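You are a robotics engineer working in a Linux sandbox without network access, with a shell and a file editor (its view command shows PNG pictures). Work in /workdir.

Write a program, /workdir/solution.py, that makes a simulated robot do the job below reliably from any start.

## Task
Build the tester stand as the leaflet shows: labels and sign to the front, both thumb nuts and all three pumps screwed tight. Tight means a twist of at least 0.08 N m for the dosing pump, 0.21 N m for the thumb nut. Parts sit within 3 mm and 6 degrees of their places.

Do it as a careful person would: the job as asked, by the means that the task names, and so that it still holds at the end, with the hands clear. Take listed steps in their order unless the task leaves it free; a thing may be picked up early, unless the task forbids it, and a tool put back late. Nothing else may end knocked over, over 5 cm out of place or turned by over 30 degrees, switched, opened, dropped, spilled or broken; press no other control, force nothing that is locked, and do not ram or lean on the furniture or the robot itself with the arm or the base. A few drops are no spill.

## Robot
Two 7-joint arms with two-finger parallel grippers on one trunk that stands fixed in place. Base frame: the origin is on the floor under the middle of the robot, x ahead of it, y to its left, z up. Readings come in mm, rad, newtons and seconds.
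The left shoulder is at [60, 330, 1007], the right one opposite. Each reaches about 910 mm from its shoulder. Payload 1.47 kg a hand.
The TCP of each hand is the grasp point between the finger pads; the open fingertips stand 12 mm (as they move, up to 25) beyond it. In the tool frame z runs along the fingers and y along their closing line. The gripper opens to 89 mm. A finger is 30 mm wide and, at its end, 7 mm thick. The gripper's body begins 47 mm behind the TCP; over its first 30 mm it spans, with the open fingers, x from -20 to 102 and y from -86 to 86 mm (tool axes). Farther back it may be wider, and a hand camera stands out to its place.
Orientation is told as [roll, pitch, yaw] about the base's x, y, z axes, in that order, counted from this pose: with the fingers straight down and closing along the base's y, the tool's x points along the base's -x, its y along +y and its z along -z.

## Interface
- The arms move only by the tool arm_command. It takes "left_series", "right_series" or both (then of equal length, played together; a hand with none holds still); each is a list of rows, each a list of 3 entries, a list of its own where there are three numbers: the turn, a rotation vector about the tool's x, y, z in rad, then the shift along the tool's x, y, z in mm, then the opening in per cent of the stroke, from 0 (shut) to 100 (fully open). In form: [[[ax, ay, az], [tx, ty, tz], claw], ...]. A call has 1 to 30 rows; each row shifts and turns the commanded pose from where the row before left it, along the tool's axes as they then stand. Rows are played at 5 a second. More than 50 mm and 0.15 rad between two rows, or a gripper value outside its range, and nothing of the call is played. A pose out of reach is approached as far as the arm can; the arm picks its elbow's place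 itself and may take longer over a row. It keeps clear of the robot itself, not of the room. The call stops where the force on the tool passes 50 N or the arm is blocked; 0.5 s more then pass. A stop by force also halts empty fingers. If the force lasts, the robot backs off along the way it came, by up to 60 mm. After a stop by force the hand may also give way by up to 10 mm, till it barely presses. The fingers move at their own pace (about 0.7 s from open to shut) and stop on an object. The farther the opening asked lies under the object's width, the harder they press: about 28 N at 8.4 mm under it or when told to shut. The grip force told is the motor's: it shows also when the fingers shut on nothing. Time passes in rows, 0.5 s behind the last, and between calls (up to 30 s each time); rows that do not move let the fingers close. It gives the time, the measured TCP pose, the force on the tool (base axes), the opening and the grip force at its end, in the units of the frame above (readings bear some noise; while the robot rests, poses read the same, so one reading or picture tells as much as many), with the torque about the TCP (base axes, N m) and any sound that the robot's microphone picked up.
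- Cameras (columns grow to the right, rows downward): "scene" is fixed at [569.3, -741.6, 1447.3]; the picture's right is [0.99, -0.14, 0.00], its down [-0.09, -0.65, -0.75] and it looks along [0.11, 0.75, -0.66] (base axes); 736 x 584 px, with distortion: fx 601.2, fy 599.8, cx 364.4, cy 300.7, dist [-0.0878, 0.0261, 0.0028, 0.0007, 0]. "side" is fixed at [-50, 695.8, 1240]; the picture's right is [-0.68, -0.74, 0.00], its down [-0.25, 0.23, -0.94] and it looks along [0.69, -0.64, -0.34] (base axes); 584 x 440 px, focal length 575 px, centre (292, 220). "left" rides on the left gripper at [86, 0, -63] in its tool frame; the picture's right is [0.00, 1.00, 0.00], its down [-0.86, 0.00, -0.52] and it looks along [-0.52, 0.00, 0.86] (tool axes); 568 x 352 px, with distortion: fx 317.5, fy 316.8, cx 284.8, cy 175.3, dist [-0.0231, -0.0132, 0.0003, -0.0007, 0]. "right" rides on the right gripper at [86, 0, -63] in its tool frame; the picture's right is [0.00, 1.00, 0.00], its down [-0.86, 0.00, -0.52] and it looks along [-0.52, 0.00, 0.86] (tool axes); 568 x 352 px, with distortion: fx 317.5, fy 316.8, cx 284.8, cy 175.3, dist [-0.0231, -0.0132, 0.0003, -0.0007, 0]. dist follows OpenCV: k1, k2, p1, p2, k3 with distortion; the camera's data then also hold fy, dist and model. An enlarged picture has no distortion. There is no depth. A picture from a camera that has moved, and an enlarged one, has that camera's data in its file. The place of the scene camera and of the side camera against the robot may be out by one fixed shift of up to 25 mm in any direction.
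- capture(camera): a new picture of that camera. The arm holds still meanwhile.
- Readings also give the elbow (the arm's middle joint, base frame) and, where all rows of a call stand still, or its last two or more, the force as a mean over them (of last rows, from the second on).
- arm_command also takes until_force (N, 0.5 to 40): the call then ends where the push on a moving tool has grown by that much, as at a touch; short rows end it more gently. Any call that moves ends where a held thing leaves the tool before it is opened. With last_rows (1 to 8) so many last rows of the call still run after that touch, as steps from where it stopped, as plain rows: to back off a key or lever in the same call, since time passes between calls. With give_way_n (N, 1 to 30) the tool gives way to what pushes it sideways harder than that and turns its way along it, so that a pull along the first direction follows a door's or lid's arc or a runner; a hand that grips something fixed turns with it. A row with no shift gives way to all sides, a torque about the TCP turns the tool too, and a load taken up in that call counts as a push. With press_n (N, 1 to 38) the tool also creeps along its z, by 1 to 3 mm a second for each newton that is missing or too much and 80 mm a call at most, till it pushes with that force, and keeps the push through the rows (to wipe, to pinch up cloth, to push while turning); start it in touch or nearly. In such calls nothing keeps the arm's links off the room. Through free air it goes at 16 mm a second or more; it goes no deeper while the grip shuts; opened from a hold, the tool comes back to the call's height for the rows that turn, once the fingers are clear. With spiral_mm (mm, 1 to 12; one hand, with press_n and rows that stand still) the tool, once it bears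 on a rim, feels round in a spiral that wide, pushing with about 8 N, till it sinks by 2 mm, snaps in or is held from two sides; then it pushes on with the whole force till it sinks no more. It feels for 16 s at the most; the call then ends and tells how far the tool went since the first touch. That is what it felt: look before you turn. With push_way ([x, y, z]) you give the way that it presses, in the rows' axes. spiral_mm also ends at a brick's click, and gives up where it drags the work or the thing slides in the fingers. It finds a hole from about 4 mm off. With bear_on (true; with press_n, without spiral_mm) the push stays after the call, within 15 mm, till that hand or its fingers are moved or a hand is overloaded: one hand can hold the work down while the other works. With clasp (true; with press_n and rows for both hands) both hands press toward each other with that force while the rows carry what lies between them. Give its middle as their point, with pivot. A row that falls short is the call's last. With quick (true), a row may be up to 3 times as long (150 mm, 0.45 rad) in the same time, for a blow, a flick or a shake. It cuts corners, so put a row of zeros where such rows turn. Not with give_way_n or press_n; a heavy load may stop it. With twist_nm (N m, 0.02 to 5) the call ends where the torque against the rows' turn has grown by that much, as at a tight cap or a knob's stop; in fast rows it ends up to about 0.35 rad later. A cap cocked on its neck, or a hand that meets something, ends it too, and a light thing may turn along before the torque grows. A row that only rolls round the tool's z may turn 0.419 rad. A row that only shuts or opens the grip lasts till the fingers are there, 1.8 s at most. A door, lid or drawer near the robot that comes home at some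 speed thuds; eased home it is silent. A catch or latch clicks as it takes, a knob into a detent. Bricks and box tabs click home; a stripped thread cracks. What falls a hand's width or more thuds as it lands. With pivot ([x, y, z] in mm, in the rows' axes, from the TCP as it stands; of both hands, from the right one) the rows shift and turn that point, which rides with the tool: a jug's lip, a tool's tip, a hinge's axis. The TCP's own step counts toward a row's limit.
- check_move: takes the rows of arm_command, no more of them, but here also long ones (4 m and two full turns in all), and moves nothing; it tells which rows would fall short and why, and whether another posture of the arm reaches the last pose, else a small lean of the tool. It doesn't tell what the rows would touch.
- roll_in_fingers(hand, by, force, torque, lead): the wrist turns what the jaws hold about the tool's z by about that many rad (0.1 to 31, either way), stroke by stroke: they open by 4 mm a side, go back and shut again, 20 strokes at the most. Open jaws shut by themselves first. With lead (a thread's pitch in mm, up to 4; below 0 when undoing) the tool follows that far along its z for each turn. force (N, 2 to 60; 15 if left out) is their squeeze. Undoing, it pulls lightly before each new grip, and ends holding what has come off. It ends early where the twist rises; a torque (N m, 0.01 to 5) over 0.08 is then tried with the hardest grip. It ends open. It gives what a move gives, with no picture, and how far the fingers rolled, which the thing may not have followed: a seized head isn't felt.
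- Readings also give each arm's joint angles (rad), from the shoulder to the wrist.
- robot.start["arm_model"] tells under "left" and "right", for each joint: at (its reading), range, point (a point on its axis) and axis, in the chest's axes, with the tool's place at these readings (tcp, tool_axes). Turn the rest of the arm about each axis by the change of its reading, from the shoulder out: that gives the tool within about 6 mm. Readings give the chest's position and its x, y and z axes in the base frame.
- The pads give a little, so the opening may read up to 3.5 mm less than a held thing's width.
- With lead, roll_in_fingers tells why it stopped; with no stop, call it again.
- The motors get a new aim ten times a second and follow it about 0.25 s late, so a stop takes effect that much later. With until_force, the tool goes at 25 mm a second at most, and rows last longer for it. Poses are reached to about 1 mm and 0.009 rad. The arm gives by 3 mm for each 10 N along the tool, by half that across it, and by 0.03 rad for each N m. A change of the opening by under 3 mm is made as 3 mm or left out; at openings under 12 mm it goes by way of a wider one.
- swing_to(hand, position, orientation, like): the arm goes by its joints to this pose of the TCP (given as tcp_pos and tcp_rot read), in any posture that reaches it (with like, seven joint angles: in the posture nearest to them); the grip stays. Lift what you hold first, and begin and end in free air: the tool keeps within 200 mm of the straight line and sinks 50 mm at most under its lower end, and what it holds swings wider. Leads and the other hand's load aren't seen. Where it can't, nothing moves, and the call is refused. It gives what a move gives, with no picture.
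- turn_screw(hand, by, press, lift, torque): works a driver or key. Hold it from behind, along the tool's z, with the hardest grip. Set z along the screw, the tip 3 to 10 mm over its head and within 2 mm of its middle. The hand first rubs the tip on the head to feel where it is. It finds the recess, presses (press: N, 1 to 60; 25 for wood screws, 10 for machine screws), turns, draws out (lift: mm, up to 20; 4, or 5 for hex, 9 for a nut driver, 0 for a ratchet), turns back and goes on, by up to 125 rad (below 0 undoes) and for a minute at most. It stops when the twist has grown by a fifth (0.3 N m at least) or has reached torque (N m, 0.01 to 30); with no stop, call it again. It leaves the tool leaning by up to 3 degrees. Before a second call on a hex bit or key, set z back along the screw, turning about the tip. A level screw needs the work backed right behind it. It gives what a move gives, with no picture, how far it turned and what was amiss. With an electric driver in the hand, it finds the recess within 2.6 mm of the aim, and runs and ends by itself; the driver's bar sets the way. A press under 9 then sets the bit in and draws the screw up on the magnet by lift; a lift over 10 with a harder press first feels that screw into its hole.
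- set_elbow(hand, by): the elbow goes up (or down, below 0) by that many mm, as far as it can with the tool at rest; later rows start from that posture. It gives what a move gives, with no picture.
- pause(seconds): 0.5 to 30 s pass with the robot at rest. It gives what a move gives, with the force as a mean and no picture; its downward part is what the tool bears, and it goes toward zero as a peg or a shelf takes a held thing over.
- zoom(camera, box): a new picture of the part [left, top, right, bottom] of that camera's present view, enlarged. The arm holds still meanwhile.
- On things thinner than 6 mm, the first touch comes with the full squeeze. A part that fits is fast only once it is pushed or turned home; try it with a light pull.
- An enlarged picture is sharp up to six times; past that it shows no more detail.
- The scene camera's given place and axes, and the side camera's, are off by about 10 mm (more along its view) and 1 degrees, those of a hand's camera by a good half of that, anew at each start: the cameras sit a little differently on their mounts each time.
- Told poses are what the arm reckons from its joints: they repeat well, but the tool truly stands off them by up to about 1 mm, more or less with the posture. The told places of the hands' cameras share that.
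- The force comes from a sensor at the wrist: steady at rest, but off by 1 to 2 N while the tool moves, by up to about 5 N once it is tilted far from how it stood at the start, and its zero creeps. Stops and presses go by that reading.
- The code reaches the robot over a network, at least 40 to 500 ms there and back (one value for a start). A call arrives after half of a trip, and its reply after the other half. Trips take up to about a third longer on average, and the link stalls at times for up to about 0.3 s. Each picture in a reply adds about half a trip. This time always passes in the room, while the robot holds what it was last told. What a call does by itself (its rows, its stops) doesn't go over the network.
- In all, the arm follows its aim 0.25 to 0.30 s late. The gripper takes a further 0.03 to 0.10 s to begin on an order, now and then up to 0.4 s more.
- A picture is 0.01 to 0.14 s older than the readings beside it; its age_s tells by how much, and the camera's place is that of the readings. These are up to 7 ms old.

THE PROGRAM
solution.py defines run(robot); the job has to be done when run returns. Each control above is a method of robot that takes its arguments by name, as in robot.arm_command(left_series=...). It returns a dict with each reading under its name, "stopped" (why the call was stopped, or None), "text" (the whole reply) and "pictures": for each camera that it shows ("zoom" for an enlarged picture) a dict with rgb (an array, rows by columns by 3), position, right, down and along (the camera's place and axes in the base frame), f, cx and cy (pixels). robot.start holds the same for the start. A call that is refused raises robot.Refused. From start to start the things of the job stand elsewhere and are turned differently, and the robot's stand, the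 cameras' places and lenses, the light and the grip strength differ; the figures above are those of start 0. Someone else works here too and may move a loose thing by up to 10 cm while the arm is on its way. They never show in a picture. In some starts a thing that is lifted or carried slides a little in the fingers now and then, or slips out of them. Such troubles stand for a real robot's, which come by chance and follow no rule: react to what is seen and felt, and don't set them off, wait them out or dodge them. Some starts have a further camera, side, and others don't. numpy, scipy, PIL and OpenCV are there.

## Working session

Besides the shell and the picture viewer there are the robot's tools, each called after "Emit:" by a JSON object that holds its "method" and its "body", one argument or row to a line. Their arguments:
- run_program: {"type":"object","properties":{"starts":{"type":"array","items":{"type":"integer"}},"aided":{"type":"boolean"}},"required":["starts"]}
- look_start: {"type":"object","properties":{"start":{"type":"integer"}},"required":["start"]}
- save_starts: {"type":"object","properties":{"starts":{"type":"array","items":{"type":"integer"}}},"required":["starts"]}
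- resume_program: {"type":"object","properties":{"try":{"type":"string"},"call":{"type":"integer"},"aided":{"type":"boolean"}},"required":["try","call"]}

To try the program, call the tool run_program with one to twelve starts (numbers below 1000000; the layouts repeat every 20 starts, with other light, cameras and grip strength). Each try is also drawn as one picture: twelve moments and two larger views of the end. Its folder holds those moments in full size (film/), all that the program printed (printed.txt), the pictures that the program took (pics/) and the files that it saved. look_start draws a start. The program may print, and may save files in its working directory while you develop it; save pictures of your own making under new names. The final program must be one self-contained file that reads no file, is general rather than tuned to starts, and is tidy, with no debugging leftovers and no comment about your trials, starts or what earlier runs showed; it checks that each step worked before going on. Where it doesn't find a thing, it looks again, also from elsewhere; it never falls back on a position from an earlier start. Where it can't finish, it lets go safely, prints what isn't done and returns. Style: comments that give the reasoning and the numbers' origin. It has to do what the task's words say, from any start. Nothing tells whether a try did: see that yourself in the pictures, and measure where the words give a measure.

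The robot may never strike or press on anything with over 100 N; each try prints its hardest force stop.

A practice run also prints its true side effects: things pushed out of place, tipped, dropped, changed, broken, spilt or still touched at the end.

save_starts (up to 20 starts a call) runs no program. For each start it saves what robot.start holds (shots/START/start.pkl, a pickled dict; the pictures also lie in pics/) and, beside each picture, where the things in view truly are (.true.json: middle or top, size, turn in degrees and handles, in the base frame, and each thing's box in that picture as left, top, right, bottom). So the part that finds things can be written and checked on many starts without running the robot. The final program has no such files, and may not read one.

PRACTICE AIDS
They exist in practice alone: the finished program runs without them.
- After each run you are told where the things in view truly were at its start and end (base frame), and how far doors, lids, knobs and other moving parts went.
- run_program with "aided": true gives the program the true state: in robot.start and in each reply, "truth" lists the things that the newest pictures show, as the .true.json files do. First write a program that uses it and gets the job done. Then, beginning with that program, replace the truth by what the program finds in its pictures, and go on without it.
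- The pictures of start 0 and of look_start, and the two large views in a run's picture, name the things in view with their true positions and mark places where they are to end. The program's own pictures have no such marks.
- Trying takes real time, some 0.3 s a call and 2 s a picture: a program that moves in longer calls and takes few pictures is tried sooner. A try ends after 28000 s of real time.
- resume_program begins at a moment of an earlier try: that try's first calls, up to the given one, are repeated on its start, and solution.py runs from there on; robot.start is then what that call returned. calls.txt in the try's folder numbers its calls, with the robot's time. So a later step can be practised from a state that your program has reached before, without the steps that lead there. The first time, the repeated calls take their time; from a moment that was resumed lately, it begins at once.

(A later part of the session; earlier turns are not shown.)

```bash
cd /workdir && cat src/c_parts.py src/d_arm.py
```

```text
# --------------------------------------------------------------------------------------------
# The parts. Sizes (mm) are measured on the kit. A model has its origin in the middle of the
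# face that it stands on; in the finished stand all models have x to the back and z up.
# --------------------------------------------------------------------------------------------

# Tones are logarithms, so that a change of light or a colour cast shifts the bench's tone and a
# part's by the same amount. The 10 grey levels that are added keep the grain of dark areas small.

def ratio(rgb, over, under):
    return np.log((rgb[..., over] + 10) / (rgb[..., under] + 10))


def dark(rgb):
    return -np.log(rgb.mean(-1) + 10)


def white(rgb):
    return np.log(rgb[..., 2] + 10)


def bluish(rgb):
    return ratio(rgb, 2, 1)


def green(rgb):
    return ratio(rgb, 1, 0)


def orange(rgb):
    return ratio(rgb, 0, 1)


def yellow(rgb):
    return ratio(rgb, 1, 2) - 2 * np.maximum(np.abs(ratio(rgb, 0, 1) - 0.2) - 0.25, 0)


def tip_reach(width):
    """How far the fingertips stand beyond the TCP. They swing on links of 55 mm: 12 open, 24 shut."""
    return 12 + math.sqrt(55 ** 2 - (35.5 - (88.8 - width) / 2) ** 2) - math.sqrt(55 ** 2 - 35.5 ** 2)


def finger_solids(width):
    """Pads, fingers, their backs and the knuckles, in the tool's frame."""
    tip, solids = tip_reach(width), []
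    for s in (1, -1):
        y = width / 2 + 0.17
        solids += [Box((-15.6, 13), (s * y, s * (y + 2)), (tip - 36, tip - 1.3)),
                   Box((-15, 15), (s * (y + 2), s * (y + 6.9)), (tip - 38, tip - 2.5)),
                   Box((-10, 10), (s * (y + 3), s * (y + 12)), (tip - 60, tip - 7), drawn=False),
                   Box((-17, 17), (s * (y + 2), s * (y + 20)), (tip - 75, tip - 36), drawn=False)]
    return solids


def walls(x, y, half_x, half_y, top, thickness=3.5):
    """The four walls round a pocket of the base."""
    xs, ys, zs = (x - half_x, x + half_x), (y - half_y, y + half_y), (12, top)
    long = (ys[0] - thickness, ys[1] + thickness)
    return [Box((xs[0] - thickness, xs[0]), long, zs, 0.6), Box((xs[1], xs[1] + thickness), long, zs, 0.6),
            Box(xs, (ys[0] - thickness, ys[0]), zs, 0.6), Box(xs, (ys[1], ys[1] + thickness), zs, 0.6)]


RECESS, ROW, SLOT = -41.2, 10.0, 57.1       # x of the base's recess, its row of pockets and posts, its slot
POCKETS = {"yellow": 72.0, "green": 0.0, "orange": -72.0}     # their y, in the leaflet's order of colours
STUDS = (-126.0, 126.0)
FLOOR, SHOULDER, STUD_TOP = 14.0, 96.0, 123.0       # heights of the pockets' floors, the plate's seat, the studs
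NECK_TOP = 104.0        # a bottle's height


class Part(Thing):
    """A part of the kit, with what it takes to find and to handle it."""

    contrast = (0.0, 9.0)   # how far (from, to) its colour lies above the bench's in its tone
    period = 360            # degrees after which its outline repeats
    fixture = 0.0           # height above the bench at which it is laid out
    width = 0.0             # what the opening reads while it is held
    depth = 0.0             # how far it sinks into its seat, or into the fixture that it comes in
    play = 0.5              # degrees that it may lean while it sits there
    foot = (0, 0, 0)        # the point that enters the seat first
    sway = 2.5              # degrees that it may turn in the fingers; one picture can't tell for a small round part
    tries = 0               # failed tries to fit it
    lost = False            # it is not where its pose says

    @property
    def opening(self):
        """6 mm to either side: well over the cameras' error, and narrow enough between two bottles."""
        return self.width + 12

    def grip(self, tips, yaw, lean=0.0):
        """The tool's pose in the part's frame, from the point between the fingertips."""
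        return Pose(tips, hand_axes(yaw, lean)) @ Pose((0, 0, -tip_reach(self.width)))


class Thread(NamedTuple):
    """How a part is screwed on."""

    start: float        # mm above its seat at which the thread takes
    pitch: float
    tips: float         # mm above its seat at which the fingertips take it for each stroke
    symmetry: int       # degrees after which the fingers fit it again
    lift: float         # mm that the open hand has to rise to turn back
    pace: float         # degrees to a row
    snug: float         # N m that end a stroke: above the reading's wavering of 0.1
    tight: float        # N m that it has to hold: what the task asks, and the reading's error on top


class Base(Part):
    contrast, period = (0.3, 9.0), 180

    def __init__(self):
        solids = [Box((-68, 68), (-145, 145), (3.3, 13.4), 1.0)]
        solids += walls(RECESS, 0, 18.7, 95.6, 20) + walls(SLOT, 0, 2.33, 80.2, 29.8)
        for y in POCKETS.values():
            solids += walls(ROW, y, 22.46, 22.46, 36)
        for y in STUDS:
            solids += [Rod(ROW, y, 7.8, (12, SHOULDER), drawn=False), Rod(ROW, y, 4, (SHOULDER, STUD_TOP), drawn=False)]
        super().__init__("base", solids, white, creases=True)


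class Tray(Part):
    contrast, period, width, depth = (0.5, 9.0), 180, 2.7, 6.0

    def __init__(self):
        super().__init__("drip tray", [Box((-18, 18), (-95, 95), (0, 18), 2.0)], dark)

    def shade(self, rgb):
        """Its own shadow is darker than its rim (about 65 grey levels), but keeps the bench's warm hue."""
        return dark(np.maximum(rgb, 75)) + 4 * ratio(rgb, 2, 0)

    def grips(self):
        """By a long wall, with the tips just above the recess's rim: there is no room beside the tray.

        The grip is off the middle toward the camera, which then sees the tray's near end.
        """
        return [self.grip((x, y * side, 8 + 15 * math.sin(math.radians(-lean))), -90 * side, lean)
                for lean in (0, -15) for y in (32, 65) for x in (-17, 17) for side in (1, -1)]


class Bottle(Part):
    contrast, period, width, depth = (0.55, 9.0), 90, 42.4, 22.0

    def __init__(self, colour, tone):
        self.label = Box((-21.45, -21.4), (-16.9, 16.9), (25.6, 70.9), own=0, drawn=False)
        solids = [Box((-21.4, 21.4), (-21.4, 21.4), (0, 81.3), 2.8), Rod(0, 0, 10.45, (80, NECK_TOP)),
                  Rod(0, 0, 7.5, (NECK_TOP, NECK_TOP + 0.05), own=0, drawn=False), self.label]
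        super().__init__(colour + " bottle", solids, tone)

    def grips(self):
        return [self.grip((0, 0, 58), yaw, lean) for lean in (-16, -28, 0) for yaw in (180, 90, 270, 0)]


class Plate(Part):
    contrast, period, fixture, width, depth, shiny = (0.13, 0.65), 180, 16.0, 48.1, STUD_TOP - SHOULDER, True

    def __init__(self):
        holes = [Rod(0, y, 12.7, (5, 5.05), own=0) for y in POCKETS.values()]
        holes += [Rod(0, y, 4.8, (5, 5.05), own=0) for y in STUDS]
        super().__init__("locking plate", [Box((-23.8, 23.8), (-139.9, 139.9), (0, 5), 0.3)] + holes, bluish)

    def grips(self):
        """With the tips below the plate where it lies on its rest, else level with its lower face."""
        return [self.grip((0, 0, -2), yaw, -20) for yaw in (90, -90)] + \
            [self.grip((0, y, 1.2), yaw) for y in (50, -50) for yaw in (90, -90)]


class Nut(Part):
    contrast, period, width, depth, sway, shiny = (0.45, 9.0), 0, 26.5, STUD_TOP - SHOULDER - 5, 0.0, True
    thread = Thread(start=7.5, pitch=1.25, tips=6.5, symmetry=45, lift=0.0, pace=20.0, snug=0.2, tight=0.3)

    def __init__(self, name):
        solids = [Rod(0, 0, 13.76, (5.2, 17)), Rod(0, 0, 9, (0, 5.2)), Rod(0, 0, 3.75, (17, 17.05), own=0)]
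        super().__init__(name, solids, yellow, step=2.0)

    def grips(self):
        return [self.grip((0, 0, 4.6), yaw) for yaw in (180, 150, 210, 120, 240, 90, 270, 60, 300, 30, 330)]


class Pump(Part):
    """Its origin is under the collar; the nozzle points along -x."""

    contrast, fixture, width, depth, sway, foot = (0.5, 9.0), 92.0, 31.0, 83.0, 0.0, (0, 0, -78)
    thread = Thread(start=6.0, pitch=3.0, tips=5.0, symmetry=180, lift=50.0, pace=11.0, snug=0.11, tight=0.15)

    def __init__(self, name):
        solids = [Rod(0, 0, 15.5, (0, 16), 1.0), Rod(0, 0, 4.8, (15, 27.7)), Rod(0, 0, 11.7, (26.7, 38), 1.5),
                  Box((-28.4, 0), (-3.8, 3.8), (31, 37), 1.0),
                  Rod(0, 0, 5.5, (-18, 0), own=0, drawn=False), Rod(0, 0, 2, (-78, 0), own=0, drawn=False)]
        super().__init__(name, solids, dark, step=2.0)

    def grips(self):
        """By the collar, the nozzle between the fingers, the tips' lower corner 2.5 mm above the rack."""
        return [self.grip((0, 0, 2.5 + 15 * math.sin(math.radians(-lean))), yaw, lean)
                for lean in (-6, -12, -18, -24) for yaw in (180, 0)]


class Sign(Part):
    contrast, period, fixture, width, depth, play = (0.5, 9.0), 180, 6.0, 4.2, 22.0, 1.4
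    foot = (0, -80, 0)      # the corner under the grip

    def __init__(self):
        super().__init__("sign", [Box((-2, 2), (-80, 80), (0, 190), 0.5)], bluish)

    def grips(self):
        """By the top edge. The hand leans along the edge, or the slot would be out of the arm's reach."""
        return [self.grip((0, -63, 166), 90, -50)]


# --------------------------------------------------------------------------------------------
# One arm
# --------------------------------------------------------------------------------------------

STROKE = 88.8           # full opening, as it reads
WRIST = 247.0           # from the TCP back to the sixth joint's axis (arm model)
WRIST_OFFSET = 76.0     # from that axis sideways to the seventh joint's (arm model)
REACH = 646.0           # upper arm plus forearm are 648.7 in the arm model; the elbow must not go straight
NEAREST = 180.0         # nor may it fold up fully
ROLL_LIMIT = 168.0      # the last joint ends at 175 degrees


class Trouble(Exception):
    """A step did not go as it should. The message says what was seen or felt."""


class Hand:
    """An arm with its gripper and camera. Moves are given as poses and sent as rows from the measured pose."""

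    def __init__(self, robot, name):
        self.robot, self.name, self.side = robot, name, 1 if name == "left" else -1
        self.shoulder = vec(*robot.start["chest position"]) + vec(60, 330 * self.side, 0)
        self.offset = np.zeros(3)       # added to the told place, so that both arms agree on where things are
        self.read(robot.start)
        self.opening, self.load = STROKE, None
        picture = robot.start["pictures"][name]
        axes = np.array([picture["right"], picture["down"], picture["along"]], float).T
        self.mount = self.pose.inv @ Pose(picture["position"], Rotation.from_matrix(axes).as_matrix())

    def read(self, reply):
        angles = Rotation.from_euler("xyz", reply[self.name + "_tcp_rot"])
        self.pose = Pose(self.offset + reply[self.name + "_tcp_pos"], angles.as_matrix() @ DOWN)
        self.force, self.moment = vec(*reply[self.name + "_wrist_force"]), vec(*reply[self.name + "_moment"])
        self.width, self.joints = reply[self.name + "_width"], reply[self.name + "_joint angles"]
        self.elbow = self.offset + reply[self.name + "_elbow"]

    def rebase(self, shift, shots):
        """Shift all that this arm has told and will tell about its place."""
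        self.offset, self.shoulder, self.pose = self.offset + shift, self.shoulder + shift, self.pose.shifted(shift)
        for shot in shots:
            shot.tool = shot.tool.shifted(shift * (shot.hand is self))

    def look(self):
        return Shot(self.robot.capture(camera=self.name)["pictures"][self.name], self)

    # Reach. The shoulder's three joints meet in a point, so all depends on the way from there to the wrist.

    def to_wrist(self, pose):
        """That way, in the tool's axes."""
        return pose.R.T @ (pose.p - self.shoulder) - WRIST * EZ

    def stretch(self, pose):
        """How far apart the shoulder and the forearm's end have to be."""
        x, y, z = self.to_wrist(pose)
        return math.hypot(z, math.hypot(x, y) - WRIST_OFFSET)

    def roll(self, pose):
        """The last joint's angle in degrees: 0 with the camera on the side away from the shoulder."""
        x, y, _ = self.to_wrist(pose)
        return math.degrees(math.atan2(y, x))

    def reaches(self, pose):
        return NEAREST <= self.stretch(pose) <= REACH + 0.5 and abs(self.roll(pose)) <= ROLL_LIMIT

    def foot(self):
        """The point that has to keep to its path, in the tool's frame: the load's foot, or the fingertips."""
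        return self.load.pose(self.load.foot) if self.load else EZ * tip_reach(self.width)

    def eased(self, pose, about=None):
        """The pose, tipped toward the shoulder by as little as it takes to come within reach (30 degrees at most).

        It tips about a point in the tool's frame, the foot if none is given.
        """
        if self.stretch(pose) <= REACH:
            return pose
        about, axis = pose(self.foot() if about is None else about), unit(np.cross(pose(-WRIST * EZ) - self.shoulder, EZ))
        low, high, best = 0.0, math.radians(30), pose
        for _ in range(9):
            tip = turn(axis * (low + high) / 2)
            tipped = Pose(about + tip @ (pose.p - about), tip @ pose.R)
            if self.stretch(tipped) <= REACH:
                high, best = (low + high) / 2, tipped
            else:
                low = (low + high) / 2
        return best

    def manages(self, pose, play, about):
        """Whether the arm comes to a pose with the tool tipped by no more than `play` degrees."""
        eased = self.eased(pose, about)
        return self.reaches(eased) and angle_between(pose, eased) <= play

    # Moves

    def line(self, start, goal, step, angle):
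        """Eased poses along a straight line. They turn about the vertical the way that the last joint allows."""
        _, _, qz, qw = Rotation.from_matrix(goal.R @ start.R.T).as_quat()
        twist = 2 * math.degrees(math.atan2(qz, qw))
        twist += 360 * round((self.roll(goal) - self.roll(start) - twist) / 360)
        rest = turn_of(start.R.T @ rz(-twist) @ goal.R)
        n = max(np.linalg.norm(goal.p - start.p) / step, math.hypot(twist, math.degrees(np.linalg.norm(rest))) / angle)
        shares = np.linspace(0, 1, max(1, math.ceil(n)) + 1)[1:]
        return [self.eased(Pose(start.p + (goal.p - start.p) * t, rz(twist * t) @ start.R @ turn(rest * t)))
                for t in shares]

    def play(self, poses, **options):
        """Send poses as rows, 30 to a call. Gives the reason if the arm stopped."""
        claw, rows = 100 * min(max(self.opening / STROKE, 0), 1), []
        for a, b in zip([self.pose] + poses, poses):
            spin, shift = turn_of(a.R.T @ b.R), a.R.T @ (b.p - a.p)
            limit = 0.41 if np.abs(spin[:2]).max() < 1e-6 else 0.148        # of a row, as is the 50 mm
            n = max(1, math.ceil(max(np.linalg.norm(spin) / limit, np.linalg.norm(shift) / 49)))
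            rows += [[(spin / n).tolist(), (turn(-spin * k / n) @ shift / n).tolist(), claw] for k in range(n)]
        for first in range(0, len(rows), 30):
            reply = self.robot.arm_command(**{self.name + "_series": rows[first:first + 30]}, **options)
            self.read(reply)
            if reply["stopped"] or "out of reach" in reply["text"]:
                return reply["stopped"] or "fell short of its pose"
        return None

    def go(self, *goals, step=40.0, angle=7.5, **options):
        """Go through poses. A row that stands still at each lets the arm, which lags by 0.3 s, get there."""
        poses = []
        for a, b in zip((self.pose,) + goals, goals):
            poses += self.line(a, b, step, angle)
            poses += poses[-1:]
        return self.play(poses, **options)

    def move(self, *goals, **pace):
        """Go where nothing should be in the way."""
        stopped = self.go(*goals, **pace)
        if stopped:
            raise Trouble("the %s hand stopped: %s" % (self.name, stopped))

    def settle(self, goal, tolerance=0.6):
        """Go to a pose. Friction in the joints leaves about 0.5 mm by chance, so a miss is tried again.

        A miss of over 2.5 mm means that something is in the way, and trying again would press on it.
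        """
        goal, point = self.eased(goal), self.foot()
        self.move(goal, step=15.0)
        for _ in range(3):
            if not tolerance < np.linalg.norm(goal(point) - self.pose(point)) < 2.5:
                break
            self.move(goal)

    def feel(self, goal, force=4.0):
        """Go to a pose gently; True if something is in the way.

        The force reading wavers in motion and ends some moves in free air, so a touch counts only if a
        second, slower try from 2 mm back ends at the same place.
        """
        way, last, step = unit(goal.p - self.pose.p), None, 4.0
        for _ in range(8):
            stopped = self.go(goal, step=step, until_force=force)
            if not stopped:
                return False
            if "as was asked" not in stopped:
                raise Trouble("the %s hand stopped: %s" % (self.name, stopped))
            if last is not None and (self.pose.p - last) @ way < 1.0:
                break
            last, step = self.pose.p, 2.0
            self.move(self.pose.shifted(-2 * way))
        return True

    def twist(self, degrees, pace, **options):
        """Turn the tool clockwise about its own axis, `pace` degrees to a row."""
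        n = max(1, math.ceil(abs(degrees) / pace))
        return self.play([self.pose @ Pose(R=rz(degrees * k / n)) for k in list(range(1, n + 1)) + [n]], **options)

    def set_opening(self, opening):
        self.opening = opening
        self.play([self.pose])

    def swing(self, goal):
        """Go to a pose by the joints, into the posture with the elbow up in which `roll` and `stretch` hold."""
        x, y, _ = goal.p - self.shoulder
        like = [-self.side * math.atan2(y, x), 0.2, 0.0, 1.6, 0.0, 1.3, self.side * math.radians(self.roll(goal))]
        angles = Rotation.from_matrix(goal.R @ DOWN).as_euler("xyz")
        self.read(self.robot.swing_to(hand=self.name, position=(goal.p - self.offset).tolist(),
                                      orientation=angles.tolist(), like=like))

    def viewpoint(self, target, yaw, slope, distance):
        """The tool pose from which the camera looks at a point, `slope` degrees off straight down."""
        axes = hand_axes(yaw, slope - 31)       # the camera is tipped 31 degrees toward the fingers
        return Pose(target - axes @ (self.mount.p + distance * self.mount.R[:, 2]), axes)
```

```bash
cd /workdir && cat src/e_find.py src/f_scene.py
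```

```text
# --------------------------------------------------------------------------------------------
# Finding parts in pictures
# --------------------------------------------------------------------------------------------

CELL = 3.0                                                  # mm to a cell of the top view
TOP_VIEW = np.stack(np.meshgrid(np.arange(497, 870, CELL), np.arange(-630, 631, CELL), indexing="ij"), -1)
SURE = 0.5              # share of a part's expected edges that must be found for it to count as seen


def at_height(xy, z):
    return np.concatenate([xy, np.full(xy.shape[:-1] + (1,), float(z))], -1)


def covered(shot, things):
    """Mask of the pixels that these things take up in a shot."""
    mask = np.zeros(shot.rgb.shape[:2], np.uint8)
    for thing in things:
        for solid in thing.solids:
            corners = (solid.lo + solid.hi) / 2 + (solid.hi - solid.lo + 2) / 2 * grid(*[(1, 1)] * 3)
            seen = shot.camera.inv(thing.place(shot)(corners))
            if seen[:, 2].min() > 5:
                cv2.fillConvexPoly(mask, cv2.convexHull(np.clip(shot.pixels(seen), -5e3, 5e3).astype(np.int32)), 1)
    return mask > 0


def likeness(shot, part, bench):
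    """For each pixel, from 0 to 1, how much it has the part's colour. Most of the bench in view is bare."""
    tone = part.tone(cv2.GaussianBlur(shot.rgb, (0, 0), 1.0)).astype(np.float32)
    uv = shot.project(at_height(TOP_VIEW[4::4, ::4], bench))
    above = tone - np.median(sample(tone, uv[shot.within(uv)]))
    return np.clip(np.minimum(above - part.contrast[0], part.contrast[1] - above) / 0.15 + 0.5, 0, 1)


def slide(view, mask):
    return cv2.filter2D(view, -1, mask, borderType=cv2.BORDER_CONSTANT)


def candidates(shots, part, stances, others, bench):
    """Poses at which the part's colour fills its cross-sections and ends round them, the best first.

    A stance is a pose that gives the height and the axes. The pictures are laid out as top views at
    three heights within the part, and its cross-sections at these heights are slid over them.
    """
    layers = []
    for shot in shots:
        free = ~covered(shot, [fingers(shot)] + [o for o in others if o.tone is part.tone])
        layers.append(np.dstack([likeness(shot, part, bench) * free, free]).astype(np.float32))
    own = Thing(part.name, [s for s in part.solids if s.own])
    body, found = surface(own.solids, 6.0), []
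    for stance in stances:
        radius = np.linalg.norm((body @ stance.R.T)[:, :2], axis=1).max()
        heights = np.quantile((body @ stance.R.T)[:, 2], [0.2, 0.5, 0.8])
        views = np.zeros((3,) + TOP_VIEW.shape, np.float32)
        for view, height in zip(views, heights):
            for shot, layer in zip(shots, layers):
                uv = shot.project(at_height(TOP_VIEW, stance.p[2] + height))
                view += sample(layer, uv) * shot.within(uv)[..., None]
        cells = grid((radius + 10, CELL), (radius + 10, CELL))
        side = math.isqrt(len(cells))
        own.pose = Pose(R=stance.R)
        gaps = np.array([own.distance(at_height(cells, height)).reshape(side, side) for height in heights])
        masks = np.dstack(list(gaps < 1) + [np.abs(gaps.min(0) - 7) < 3]).astype(np.float32)
        best, best_yaw = np.zeros(TOP_VIEW.shape[:2]), np.zeros(TOP_VIEW.shape[:2])
        for yaw in yaws_to_try(part, stance)[0]:
            turned = cv2.warpAffine(masks, cv2.getRotationMatrix2D((side // 2, side // 2), yaw, 1), (side, side))
            *cores, halo = cv2.split(turned)
            inside = sum(slide(view, core) for view, core in zip(views, cores))
            around = slide(views.mean(0), halo)
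            score = inside[..., 0] / np.maximum(inside[..., 1], 0.7 * np.sum(cores))
            score -= 0.6 * around[..., 0] / np.maximum(around[..., 1], 0.3 * halo.sum())
            best_yaw[score > best], best = yaw, np.maximum(best, score)
        for _ in range(4):
            cell = np.unravel_index(best.argmax(), best.shape)
            if best[cell] > 0.2:
                found.append((best[cell], Pose(vec(*TOP_VIEW[cell], stance.p[2]), rz(best_yaw[cell]) @ stance.R)))
            best[np.linalg.norm(TOP_VIEW - TOP_VIEW[cell], axis=-1) < 25] = 0
    return sorted(found, key=lambda f: -f[0])


def yaws_to_try(part, stance):
    """Yaws for the search by colour, and further turns from the best of those for the search by edges."""
    period = part.period if stance.tilt < 45 else 360
    length = np.abs(stance.R @ (part.hi - part.lo))[:2].max()
    if length > 80:
        return np.arange(-period / 2, period / 2, 5.0), np.linspace(-5, 5, 7)
    return [0.0], np.arange(-period / 2, period / 2, period / 20) if period else [0.0]


def surface(solids, spacing):
    """Points all over the faces of solids, about `spacing` apart."""
    out = []
    for solid in solids:
        axes = [np.linspace(a, b, math.ceil((b - a) / spacing) + 1) for a, b in zip(solid.lo, solid.hi)]
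        points = np.stack(np.meshgrid(*axes), -1).reshape(-1, 3)
        points = points[Box(*zip(solid.lo, solid.hi)).distance(points) > -1e-6]
        if isinstance(solid, Rod):
            way = (points - solid.mid)[:, :2]
            points[:, :2] = solid.mid[:2] + unit(way) * np.abs(way).max(1, keepdims=True)
        out.append(points)
    return np.concatenate(out)


def refine(shots, part, others, spread=(3, 3, 0, 0, 0, 4), reaches=(3, 2, 2)):
    """Fit the part's pose to its edges, from where it is thought to be. Gives the share of edges found."""
    return agreement(fit([(s, part) for s in shots], [Free(part, "pose", spread)], others, reaches))


def home_in(shots, part, pose, turns, others, span=7.5):
    """Search the edges within `span` mm of a pose and at these turns from it, then fit."""
    poses = [Pose(pose.p, rz(yaw) @ pose.R) for yaw in turns]
    search(shots, part, poses, grid((span, 1.5), (span, 1.5), (0, 1)), others)
    return refine(shots, part, others)


def find(shots, part, stances, others, bench):
    """Look for a part all over the bench. Sets its pose, or leaves it as it was if the part isn't seen."""
    best, best_pose = 0.0, part.pose
    for fill, pose in candidates(shots, part, stances, others, bench)[:4]:
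        if fill + 1 > best:
            share = home_in(shots, part, pose, yaws_to_try(part, pose)[1], others)
            if share > SURE and fill + share > best:
                best, best_pose = fill + share, part.pose
    part.pose = best_pose
    return best > 0


def find_fingers(hand, shots):
    """Shift the camera's mount, which may be 15 mm off its told place, till the fingers fit the pictures."""
    seen = fingers(shots[0])
    search(shots, seen, [Pose()], grid((15, 1.5), (12, 1.5), (20, 2)), [])
    hand.mount = hand.mount.shifted(-seen.pose.p)
    fit([(s, fingers(s)) for s in shots], [Free(hand, "mount", (9, 9, 9, 0, 0, 0))], [], (3, 2, 2))


def calibrate(hand, shots, base, others):
    """Fit the camera's mount and the base's pose to views of the base from several sides, and to the fingers."""
    rough, outlines = base.pose, []
    for shot in shots:
        # Each view is matched on its own first: a mount that is off by a degree moves the base by 5 mm,
        # which is more than the distance between its many parallel edges.
        home_in([shot], base, rough, np.linspace(-3, 3, 7), others, span=12)
        free = Free(base, "pose", (4, 4, 6, 1, 1, 2))
        views = fit([(shot, base), (shot, fingers(shot))], [free], others, (3, 2, 2))
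        outlines += views if agreement(views) > SURE else []
    base.pose = rough
    frees = [Free(hand, "mount", (5, 5, 5, 1, 1, 1)), Free(base, "pose", (9, 9, 9, 0, 0, 3))]
    if outlines:
        solve(outlines, frees, (30, 15, 8, 4, 2))
    pairs = [(shot, thing) for shot in shots for thing in (base, fingers(shot))]
    frees += [Free(shot, "tool", (0.5, 0.5, 0.5, 0.1, 0.1, 0.1)) for shot in shots]     # the arm's error in each posture
    return agreement([o for o in fit(pairs, frees, others, (2, 1.5, 1.5)) if o.thing is base])


def face_label(shots, bottle, others, bench):
    """Turn a bottle's model by quarter turns till its label is on the side that lacks the bottle's colour.

    Gives False if the pictures show neither the label nor all three bare sides.
    """
    mid, half = (bottle.label.lo + bottle.label.hi) / 2, (bottle.label.hi - bottle.label.lo) / 2
    patch, bare = mid + 0.7 * half * grid((0, 1), (1, 0.25), (1, 0.25)), np.full((len(shots), 4), np.nan)
    sides = [bottle.pose @ Pose(R=rz(90 * k)) for k in range(4)]
    for i, shot in enumerate(shots):
        colour = likeness(shot, bottle, bench)
        for k, side in enumerate(sides):
            points = side(patch)
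            uv = shot.project(points)
            seen = shot.within(uv) & ~hidden(shot, points, [o for o in others if o is not bottle] + [fingers(shot)])
            if unit(shot.camera.p - side(mid)) @ -side.R[:, 0] > 0.2 and seen.mean() > 0.4:
                bare[i, k] = sample(colour, uv[seen]).mean()
    bare = np.array([np.nanmean(b) if np.isfinite(b).any() else np.nan for b in bare.T])
    choices = np.flatnonzero(bare < 0.5) if (bare < 0.5).any() else np.flatnonzero(np.isnan(bare))
    if len(choices) == 1:
        bottle.pose = sides[choices[0]]
    return len(choices) == 1


# --------------------------------------------------------------------------------------------
# The bench: what stands where, how the hands get about, and where they look
# --------------------------------------------------------------------------------------------

MARGIN = 15.0           # kept from everything on free paths; the arm strays by a few mm at speed
BENCH = 740.0           # the bench's height as a first guess; the survey measures it under the base


def hand_solids(width):
    """The gripper with its camera and wrist, in the tool's frame, measured on pictures of it."""
    half, tip = width / 2, tip_reach(width)
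    span = max(60, half + 42)
    solids = [Box((-20, 20), (-span, span), (-78, -40)), Box((20, 102), (-25, 25), (-100, -47)),
              Box((-53, 53), (-60, 60), (-150, -78)), Rod(0, 0, 55, (-250, -150))]
    for s in (1, -1):
        for low, high, thickness in ((0, 6, 9), (6, 40, 16), (40, 50, 27), (50, 64, 40)):
            solids.append(Box((-15, 15), (s * half, s * (half + thickness)), (tip - high, tip - low)))
    return solids


@functools.lru_cache(maxsize=None)
def hand_points(width):
    """Points on the hand: close on the fingers' ends, which pass walls of 3.5 mm, wider apart elsewhere."""
    return np.concatenate([surface([s], 3.2 if s.hi[2] > 0 else 9.0) for s in hand_solids(width)])


class Scene:
    def __init__(self, robot):
        self.hands = [Hand(robot, "left"), Hand(robot, "right")]
        self.bench = BENCH
        self.base, self.tray, self.plate, self.sign = Base(), Tray(), Plate(), Sign()
        self.bottles = {"yellow": Bottle("yellow", yellow), "green": Bottle("green", green),
                        "orange": Bottle("orange", orange)}
        self.nuts = [Nut("thumb nut") for _ in STUDS]
        self.pumps = [Pump("dosing pump") for _ in POCKETS]
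        # In the order in which they are looked for: a large part hides a small one of its colour.
        self.parts = [self.sign, *self.bottles.values(), self.plate, self.tray, *self.pumps, *self.nuts]
        self.fixtures, self.parked = [], set()

    def things(self):
        return [p for p in [self.base] + self.parts if p.pose is not None and not p.lost] + self.fixtures

    def stand(self):
        return [self.base] + [p for p in self.parts if p.holder is self.base and not p.lost]

    def other(self, hand):
        return self.hands[hand is self.hands[0]]

    # Keeping clear

    def obstacles(self, hand, but=None):
        """What a hand may run into. The far end of the bench isn't surveyed, so it counts as taken."""
        room = [Box((480, 1500), (-1000, 1000), (self.bench - 40, self.bench)), Box((890, 1500), (-1000, 1000), (0, 1500))]
        things = [t for t in self.things() if t.holder is not hand and t is not but] + [Thing("room", room, pose=Pose())]
        other = self.other(hand)
        if other in self.parked or other.load not in (None, but):       # else it will go aside first
            forearm = other.pose(-WRIST * EZ) - other.elbow
            axes = turn(unit(np.cross(EZ, forearm)) * math.acos(unit(forearm)[2]))
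            things += [Thing("other hand", hand_solids(other.width), pose=other.pose),
                       Thing("other arm", [Rod(0, 0, 75, (0, np.linalg.norm(forearm) + 50))], pose=Pose(other.elbow, axes))]
        return things

    def clearances(self, hand, poses, opening, but=None, loaded=True):
        """For each pose, the gap between the hand with its load and all else, up to a little over the margin."""
        cloud = hand_points(round(opening))
        if hand.load and loaded:
            cloud = np.concatenate([cloud, hand.load.pose(surface(hand.load.solids, 6.0))])
        points = np.array([pose(cloud) for pose in poses])
        gaps = np.full(len(poses), MARGIN + 5)
        lows, highs = points.min(1), points.max(1)
        for thing in self.obstacles(hand, but):
            corners = thing.place()((thing.lo + thing.hi) / 2 + (thing.hi - thing.lo) / 2 * grid(*[(1, 1)] * 3))
            low, high = corners.min(0) - MARGIN - 5, corners.max(0) + MARGIN + 5
            for i in np.flatnonzero(((highs > low) & (lows < high)).all(1)):
                near = points[i][((points[i] > low) & (points[i] < high)).all(1)]
                if len(near):
                    gaps[i] = min(gaps[i], thing.distance(near).min())
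        return gaps

    def route(self, hand, goal):
        """Poses to go through to a goal: the shortest way that keeps the margin, over things or before them."""
        start, opening = hand.pose, hand.width if hand.load else max(hand.width, hand.opening)
        ways = [(goal,)]
        for rise in (0, 25, 55, 100, 160):
            for lane in (900, 650, 570, 480):
                top = max(start.p[2], goal.p[2]) + rise
                ways.append(tuple(Pose((min(p.p[0], lane), p.p[1], top), p.R) for p in (start, goal)) + (goal,))
        ends = self.clearances(hand, [start, hand.eased(goal)], opening)
        best, best_way = -MARGIN / 2, None
        for way in sorted(ways, key=lambda w: sum(np.linalg.norm(b.p - a.p) for a, b in zip((start,) + w, w))):
            poses = [p for a, b in zip((start,) + way, way) for p in hand.line(a, b, 18.0, 9.0)]
            if not all(hand.reaches(p) for p in poses[1:]):
                continue
            # The ends may lie closer to things than the margin; it is asked for by degrees from there.
            needed = np.full(len(poses), MARGIN)
            for end, gap in zip((start, goal), ends):
                away = np.array([np.linalg.norm(p.p - end.p) + angle_between(p, end) for p in poses])
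                needed = np.minimum(needed, gap - 1 + 0.2 * away)
            spare = (self.clearances(hand, poses, opening) - needed).min()
            if spare > best:
                best, best_way = spare, way
            if spare >= 0:
                break
        if best_way is None:
            raise Trouble("the %s hand has no clear way" % hand.name)
        return best_way

    def travel(self, hand, goal):
        """Bring a hand to a pose on a clear way. The other one, if it is empty, goes aside first."""
        if not self.other(hand).load:
            self.park(self.other(hand))
        if not hand.load and max(abs(hand.joints[0]), abs(hand.joints[2])) > 1.9:
            self.park(hand)
        self.parked.discard(hand)
        hand.move(*self.route(hand, goal), step=30.0 if hand.load else 45.0)

    def park(self, hand):
        """To the hand's own side, before the bench and above the tallest part.

        The first and third joint wind up against each other when the upper arm passes the vertical,
        till one is at its end. Here there is room to unwind them.
        """
        if hand not in self.parked:
            rest = Pose(hand.shoulder + vec(420, 70 * hand.side, 15), hand_axes(180))
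            hand.move(*self.route(hand, rest), step=45.0)
            if abs(hand.joints[2]) > 1.0:
                hand.swing(rest)
            self.parked.add(hand)

    # Looking

    def view(self, target, yaw, slope, distance):
        """A list of one shot of a point from about this direction; empty if no free hand gets there."""
        hands = sorted((h for h in self.hands if not h.load), key=lambda h: np.linalg.norm(h.shoulder - target) + 150 * (h in self.parked))
        for off in (0, 15, -15, 30, -30):
            for hand in hands:
                pose = hand.viewpoint(target, yaw + off, slope, distance)
                if hand.manages(pose, 0.0, EZ) and self.clearances(hand, [pose], STROKE)[0] > MARGIN:
                    hand.opening = STROKE
                    try:
                        self.travel(hand, pose)
                    except Trouble:
                        continue
                    return [hand.look()]
        return []

    def survey(self):
        """Find the base, calibrate both hand cameras on it, and find the parts.

        Nothing is known yet, so these views are all from above the height of the tallest part.
        """
        shots = []
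        for hand in self.hands:
            pose = hand.viewpoint(vec(630, 290 * hand.side, BENCH + 50), 12 * hand.side, 44, 380)
            hand.swing(pose)
            hand.move(pose)
            shots.append(hand.look())
        for hand in self.hands:
            side = hand.side
            hand.move(hand.viewpoint(vec(690, 0, BENCH + 30), 0, 33, 300))
            views = [hand.look()]
            find_fingers(hand, [s for s in shots + views if s.hand is hand])
            if self.base.pose is None:
                found = candidates(views, self.base, [Pose((0, 0, BENCH))], [], BENCH)
                if not found:
                    raise Trouble("the base is not in the middle of the bench")
                self.base.pose = found[0][1]
            for point, yaw, slope in (((-15, 0, 30), 150, 14), ((-10, 20 * side, 30), -100, 33)):
                hand.move(hand.viewpoint(self.base.pose(point), yaw * side, slope, 260))
                views.append(hand.look())
            first = self.base.pose
            if calibrate(hand, views, self.base, []) < SURE:
                raise Trouble("the base does not look as it should")
            if hand is self.hands[1]:
                # The arms may differ by 4 mm on where the base is. All places are kept as the first one has them.
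                hand.rebase(first.p - self.base.pose.p, shots + views)
                self.base.pose = first
            hand.move(hand.pose.shifted(vec(-60, 0, 60)), hand.viewpoint(vec(640, 290 * side, BENCH + 50), 100 * side, 25, 330))
            shots += [views[1], hand.look()]
            self.park(hand)
        self.bench = self.base.pose.p[2]
        for part in self.parts:
            part.lost = not find(shots, part, [Pose((0, 0, self.bench + part.fixture))], self.things(), self.bench)
        for part in self.parts:
            if part.lost:
                self.locate(part)
        self.set_fixtures()
        for bottle in self.bottles.values():
            self.read_label(bottle, shots)

    def set_fixtures(self):
        """The plate's rest, the sign's holder and the pumps' rack lie under the parts that come in them."""
        row = sorted((pump.pose.p for pump in self.pumps), key=lambda p: p[1])
        along = row[-1] - row[0]
        rack = Pose(np.mean(row, 0), rz(math.degrees(math.atan2(-along[0], along[1]))))
        self.fixtures = [
            Thing("rest", [Box((-24, 24), (-122, 122), (-16, -12)), Box((-24, 24), (100, 108), (-12, 0)),
                           Box((-24, 24), (-108, -100), (-12, 0))], pose=self.plate.pose),
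            Thing("holder", [Box((-12, 12), (-90, 90), (-6, 22)), Box((-12, 12), (-100, 100), (-6, 0))], pose=self.sign.pose),
            Thing("rack", [Box((-20, 20), (-100, 100), (-92, 0)), Box((-20, 20), (-116, 116), (-92, -86))], pose=rack)]

    def locate(self, part):
        """Find a part anew: round the place where it was last, then along the whole bench."""
        spots = [vec(640, y, self.bench) for y in (-400, -200, 0, 200, 400)]
        if part.pose is not None:
            last = vec(*part.place().p[:2], self.bench)
            spots = [last] + sorted(spots, key=lambda p: np.linalg.norm(p - last))
        part.holder, part.pose, part.lost = None, None, True
        stances = [Pose((0, 0, self.bench + height)) for height in {0.0, part.fixture}]
        for spot in spots:
            side = 1 if spot[1] > 0 else -1
            shots = self.view(spot, 0, 35, 380) + self.view(spot, 100 * side, 25, 350)
            if shots and find(shots, part, stances, self.things(), self.bench):
                part.lost = False
                if isinstance(part, Bottle):
                    self.read_label(part, shots)
                return
        raise Trouble("the %s is nowhere to be seen" % part.name)

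    def read_label(self, bottle, shots):
        """Turn a bottle's model to its label, looking at one side after another till that is seen."""
        bottle.label.drawn = False
        for yaw in sorted((wrap(bottle.pose.yaw + 90 * k) for k in range(4)), key=abs) + [None]:
            if face_label(shots, bottle, self.things(), self.bench):
                bottle.label.drawn = True
                return
            if yaw is not None:
                closer = self.view(bottle.pose((0, 0, 50)), yaw, 45, 240)
                if closer:
                    home_in(closer, bottle, bottle.pose, np.linspace(-12, 12, 7), self.things())
                shots = shots + closer
        raise Trouble("the label of the %s can't be seen" % bottle.name)
```

```bash
cd /workdir && cat src/g_job.py
```

```text
# --------------------------------------------------------------------------------------------
# The job
# --------------------------------------------------------------------------------------------

TRIES = 6
FIT = 2.2               # mm by which the opening may miss a held part's width; a nut's corners make 1.6
APPROACH = 70.0         # height above a grip at which the tips clear the part and the camera has it in the middle


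class Job(Scene):

    # Choosing hand and grip

    def suits(self, hand, part, grip, place, gap):
        """Whether a hand can come down to this grip with the part at `place`, and lift it out of its seat."""
        tool, foot = place @ grip, grip.inv(part.foot)
        return hand.manages(tool, part.play, foot) and hand.manages(tool.up(part.depth + 5), 3.5, foot) and \
            self.clearances(hand, [tool, tool.up(25), tool.up(50)], part.opening, part, loaded=False).min() > gap

    def plan(self, part, start, goals):
        """A hand and a grip that serve both where the part is and at one of the goals; None if there are none."""
        hands = sorted(self.hands, key=lambda h: np.linalg.norm(h.shoulder - start.p))
        for gap in (5.0, 1.5):
            for grip in part.grips():
                for hand in hands:
                    if self.suits(hand, part, grip, start, gap) and any(self.suits(hand, part, grip, g, 1.0) for g in goals):
                        return hand, grip
        return None

    def free_spots(self, part):
        """Places on the bench to set a part down, the nearest to the middle first."""
        body = surface(part.solids, 8.0)
        others = [t for t in self.things() if t is not part]
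        for x, y in sorted(grid((60, 30), (450, 30)) + vec(575, 0), key=lambda p: np.hypot(p[0] - 560, p[1] / 3)):
            spot = Pose((x, y, self.bench))
            if min(t.distance(spot(body)).min() for t in others) > 25:
                yield spot

    def fetch(self, part, goals):
        """Get the part into a hand that can take it to a goal, by way of a free spot if none can at once."""
        for _ in range(3):
            if part.holder in self.hands:
                if any(self.suits(part.holder, part, part.pose.inv, goal, 0.0) for goal in goals):
                    return
                self.set_down(part, goals)
            if part.lost:
                self.locate(part)
            relays = (self.plan(part, part.place(), [s]) for s in self.free_spots(part) if self.plan(part, s, goals))
            plan = self.plan(part, part.place(), goals) or next(filter(None, islice(relays, 8)), None)
            if plan is None:
                part.lost = True
                raise Trouble("no hand can take the %s where it is" % part.name)
            self.pick(part, *plan)
        raise Trouble("no hand can bring the %s to its place" % part.name)

    # Taking up and setting down

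    def pick(self, part, hand, grip):
        part.holder, part.pose = None, part.place()
        hand.opening = STROKE       # out of the camera's way
        self.travel(hand, (part.pose @ grip).up(APPROACH))
        # It may have been moved since it was last seen.
        if home_in([hand.look()], part, part.pose, (-3, 0, 3) if part.period else (0,), self.things(), span=4.5) < SURE:
            part.lost = True
            raise Trouble("the %s is not where it was" % part.name)
        tool = part.pose @ grip
        hand.set_opening(part.opening)
        hand.move(tool.up(APPROACH - 15))
        if hand.feel(tool):
            part.lost = True
            raise Trouble("the fingers met something above the %s" % part.name)
        self.take_hold(hand, part, grip)
        hand.move(tool.up(part.depth + 8), step=10.0)

    def take_hold(self, hand, part, grip):
        hand.set_opening(part.width - 12)       # 8.4 mm under the width gives the full squeeze
        if abs(hand.width - part.width) > FIT:
            part.lost = True
            raise Trouble("the fingers shut to %.1f mm on the %s" % (hand.width, part.name))
        hand.load, part.holder, part.pose = part, hand, grip.inv

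    def align(self, shots):
        """Fit the stand to the first shot and the others to the stand: each arm errs by up to 1 mm with its posture."""
        frees = [Free(self.base, "pose", (1.5, 1.5, 0.5, 0, 0, 0.4))]
        frees += [Free(shot, "tool", (1.5, 1.5, 1.5, 0.2, 0.2, 0.2)) for shot in shots[1:]]
        outlines = fit([(shot, thing) for shot in shots for thing in self.stand()], frees, self.things(), (4, 2, 2))
        if agreement([o for o in outlines if o.thing is self.base]) < SURE:
            raise Trouble("the stand is not where it was")

    def sight(self, part, closely):
        """Measure how a held part sits in the fingers, against the stand.

        The pads fix all but its slide and its turn between them. Its own hand's picture tells little of
        depth, so in doubt the other hand looks too, and the part is searched for in case it has slid far.
        """
        hand, held, others = part.holder, part.pose, self.things()
        shots, spread = [hand.look()], (2, 0.2, 1.5, 0, part.sway, 0)
        self.align(shots)
        if not closely and refine(shots, part, others, spread, (8, 4, 2, 2)) > 0.75:
            return
        part.pose = held
        shots += self.view(part.place()((part.lo + part.hi) / 2) - EZ * part.depth / 2, 20 * hand.side, 60, 290)
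        self.park(self.other(hand))
        self.align(shots)
        spread = (2, 0.3, 2, 0.2, max(part.sway, 1.0), 0.2)
        near, kept = refine(shots, part, others, spread, (5, 3, 2, 2)), part.pose
        leans = [Pose(R=ry(lean)) @ held for lean in np.linspace(-14, 14, 15)]
        search(shots, part, leans, grid((12, 1.5), (0, 1), (12, 1.5)), others)
        far = refine(shots, part, others, spread)
        if far < near + 0.08:
            part.pose = kept
        if max(near, far) < SURE:
            raise Trouble("the %s does not look as it should in the fingers" % part.name)

    def let_go(self, part, holder, pose, rise=APPROACH):
        hand = part.holder
        hand.set_opening(part.opening)
        hand.load, part.holder, part.pose = None, holder, pose
        if rise:
            hand.move(hand.pose.up(rise), step=20.0)

    def set_down(self, part, goals):
        """Put a held part on a free spot from which it can be taken to a goal."""
        hand, grip = part.holder, part.pose.inv
        spot = next((s for s in self.free_spots(part) if self.suits(hand, part, grip, s, 0.5) and self.plan(part, s, goals)), None)
        if spot is None:
            raise Trouble("there is no free spot for the %s" % part.name)
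        self.travel(hand, (spot @ grip).up(25))
        hand.feel((spot @ grip).up(-5))
        self.let_go(part, None, spot)

    def height(self, part, seat):
        """How far a held part's foot is above where it is when the part sits in a seat."""
        return (part.place()(part.foot) - (self.base.pose @ seat)(part.foot))[2]

    def insert(self, part, seats, above=0.0):
        """Fetch a part and lower it into one of the seats, or onto a thread that takes `above` it. Gives the seat."""
        self.fetch(part, [self.base.pose @ seat.up(above) for seat in seats])
        hand = part.holder
        seat = next(s for gap in (5.0, 0.0) for s in seats
                    if self.suits(hand, part, part.pose.inv, self.base.pose @ s.up(above), gap))

        def tool(height):
            return (self.base.pose @ seat @ part.pose.inv).up(above + height)

        self.travel(hand, tool(part.depth + 20))
        self.sight(part, closely=part.tries > 0)
        hand.settle(tool(part.depth + 3))
        hand.feel(tool(-3))
        short = self.height(part, seat) - above
        note("short", part.name, round(short, 1))
        if short > 4.5:
            raise Trouble("the %s stopped %.1f mm above its seat" % (part.name, short))
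        return seat

    def recover(self, part):
        """After trouble: bring the hands up into free air, and note whether the part is still held."""
        for hand in self.hands:
            if hand.load and abs(hand.width - hand.load.width) > FIT:
                hand.load.pose, hand.load.holder, hand.load.lost, hand.load = hand.load.place(), None, True, None
            if hand not in self.parked:
                if not hand.load and hand.opening < part.opening:
                    hand.set_opening(part.opening)
                if hand.pose(hand.foot())[2] < self.bench + 170:
                    hand.go(hand.pose.up(part.depth + 10 if hand.load else APPROACH), step=15.0)

    def persist(self, part, step, *arguments):
        """Do a step of the leaflet, looking afresh and trying again when something goes wrong."""
        for part.tries in range(TRIES):
            try:
                return step(part, *arguments)
            except Trouble as trouble:
                print("trouble:", trouble)
                self.recover(part)
        raise Trouble("the %s could not be fitted" % part.name)

    def put_in(self, part, seats):
        seat = self.insert(part, seats)
        self.let_go(part, self.base, seat)
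        self.check(part)

    def check(self, part):
        seat = part.pose
        middle = part.place()((part.lo + part.hi) / 2)
        shots = self.view(middle, 0, 55, 260)
        self.align(shots)
        share = refine(shots, part, self.things(), (1.5, 1.5, 3, 2, 0.5, 4 * (part.period > 0)), (5, 3, 2))
        e = seat.inv @ part.pose
        note("check", part.name, round(share, 2), e.p, np.degrees(turn_of(e.R)))
        part.pose = seat

    # Screwing

    def arc(self, hand, part, tool):
        """The widest span of the last joint (from, to) over which the open hand can turn round a part."""
        rolls = np.linspace(-ROLL_LIMIT + 3, ROLL_LIMIT - 3, 34)
        poses = [hand.eased(Pose(tool.p, rz(roll - hand.roll(tool)) @ tool.R)) for roll in rolls]
        free = np.r_[False, self.clearances(hand, poses, part.opening, part, loaded=False) > 1.0, False]
        changes = np.flatnonzero(np.diff(free)).reshape(-1, 2)
        if not len(changes):
            raise Trouble("there is no room to turn the %s" % part.name)
        first, end = max(changes, key=lambda c: c[1] - c[0])
        return rolls[first + (first > 0)], rolls[end - 1 - (end < len(rolls))]

    def stroke(self, hand, thread, end):
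        """Turn a held part till the last joint is at `end`, pressing lightly. True once it is tight."""
        while hand.roll(hand.pose) > end + 5:
            stopped = hand.twist(hand.roll(hand.pose) - end, thread.pace, press_n=3.5, twist_nm=thread.snug)
            if stopped and "torque grew" not in stopped:
                raise Trouble("the %s hand stopped: %s" % (hand.name, stopped))
            if stopped:
                # The stop may be a jolt. A tight thread keeps up its torque through further small steps.
                held = 0
                for _ in range(8):
                    hand.twist(2.3, 2.3)
                    held += hand.moment[2] > thread.tight
                    if held == 2:
                        return True
        return False

    def screw(self, hand, part, seat):
        """Screw a part tight that sits on its thread, held or not, and let go of it."""
        thread, middle = part.thread, Pose((self.base.pose @ seat).p)
        low, high = self.arc(hand, part, middle @ part.grip((0, 0, thread.tips), 180))
        needed, turned = 360 * thread.start / thread.pitch, 0.0
        while turned < 2 * needed:
            if not hand.load:
                tool = middle @ part.grip((0, 0, thread.tips), part.place().yaw)
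                back = thread.symmetry * math.floor((high + 2 - hand.roll(tool)) / thread.symmetry)
                tool = Pose(tool.p, rz(back) @ tool.R)
                hand.opening = part.opening
                if np.linalg.norm((hand.pose(hand.foot()) - middle.p)[:2]) < 5:
                    hand.twist(hand.roll(hand.pose) - hand.roll(tool), 23.0)
                else:
                    self.travel(hand, tool.up(APPROACH))
                    self.align([hand.look()])
                    tool = tool.shifted((self.base.pose @ seat).p - middle.p)
                    middle = Pose((self.base.pose @ seat).p)
                if thread.lift:
                    hand.move(tool.up(thread.lift - 5))
                    if hand.feel(tool):
                        raise Trouble("the fingers met something above the %s" % part.name)
                else:
                    hand.move(tool)
                self.take_hold(hand, part, part.place().inv @ hand.pose)
            before = hand.roll(hand.pose)
            tight = self.stroke(hand, thread, low)
            turned += before - hand.roll(hand.pose)
            pose = Pose(seat.up(thread.start * max(1 - turned / needed, 0)).p, rz((self.base.pose.inv @ part.place()).yaw))
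            note("stroke", part.name, self.base.pose.inv @ part.place(), round(turned), tight)
            self.let_go(part, self.base, Pose(seat.p, pose.R) if tight else pose, APPROACH if tight else thread.lift)
            if tight:
                note("TIGHT", part.name, "turned", round(turned), "yaw", round(pose.yaw))
                return self.check(part)
        raise Trouble("the %s does not come tight" % part.name)

    def fit_nut(self, nut, y):
        seat = self.insert(nut, [Pose((ROW, y, SHOULDER + 5), rz(yaw)) for yaw in range(0, 360, 30)], nut.thread.start)
        self.screw(nut.holder, nut, seat)

    def fit_pump(self, pump, y):
        seat = self.insert(pump, [Pose((ROW, y, FLOOR + NECK_TOP - 11))], pump.thread.start)
        hand = pump.holder
        hand.play([hand.pose] * 3, press_n=4, push_way=(hand.pose.R.T @ -EZ).tolist())
        self.let_go(pump, self.base, seat.up(pump.thread.start))
        self.check(pump)
        self.screw(min(self.hands, key=lambda h: np.linalg.norm(h.shoulder - pump.place().p) + 5 * (h is not hand)), pump, seat)

    # The sign

    def fit_sign(self, sign, seat):
        """The slot is only 0.6 mm wider and longer than the sign, so a corner goes in first and finds the end."""
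        self.fetch(sign, [self.base.pose @ seat])
        hand = sign.holder

        def tool(x, y, height, lean):
            """With the corner this far from its place, and the bottom edge rising from it by `lean` degrees."""
            corner = Pose(sign.foot)
            return self.base.pose @ seat @ corner @ Pose((x, y, height), rx(lean)) @ corner.inv @ sign.pose.inv

        self.travel(hand, tool(0, 4, 32, 3))
        self.sight(sign, closely=True)
        for x in (0, 1.5, -1.5, 3, -3):
            hand.move(tool(x, 4, 20, 3), step=10.0)
            if not hand.feel(tool(x, 4, 11, 3), 3.0):
                break
        else:
            raise Trouble("the corner of the sign does not find the slot")
        hand.move(tool(x, -1, 11, 3), step=2.0)
        hand.feel(tool(0, -1, -3, 1), 3.0)
        short = self.height(sign, seat)
        note("short", sign.name, x, round(short, 1))
        if short > 4.5:
            raise Trouble("the sign stopped %.1f mm above its seat" % short)
        self.let_go(sign, self.base, seat)
        self.check(sign)

    def steps(self):
        """The leaflet's steps in their order: the part, what is done with it, and where."""
        yield self.tray, self.put_in, [Pose((RECESS, 0, FLOOR), rz(yaw)) for yaw in (0, 180)]
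        for colour, y in sorted(POCKETS.items(), key=lambda item: item[1]):
            yield self.bottles[colour], self.put_in, [Pose((ROW, y, FLOOR))]
        yield self.plate, self.put_in, [Pose((ROW, 0, SHOULDER), rz(yaw)) for yaw in (0, 180)]
        for nut, y in zip(sorted(self.nuts, key=lambda n: n.place().p[1]), STUDS):
            yield nut, self.fit_nut, y
        for pump, y in zip(sorted(self.pumps, key=lambda p: p.place().p[1]), sorted(POCKETS.values())):
            yield pump, self.fit_pump, y
        yield self.sign, self.fit_sign, Pose((SLOT, 0, FLOOR))


def run(robot):
    job = Job(robot)
    job.survey()
    for part, step, where in list(job.steps()):
        job.persist(part, step, where)
    for hand in job.hands:
        if not hand.load:
            job.park(hand)
```

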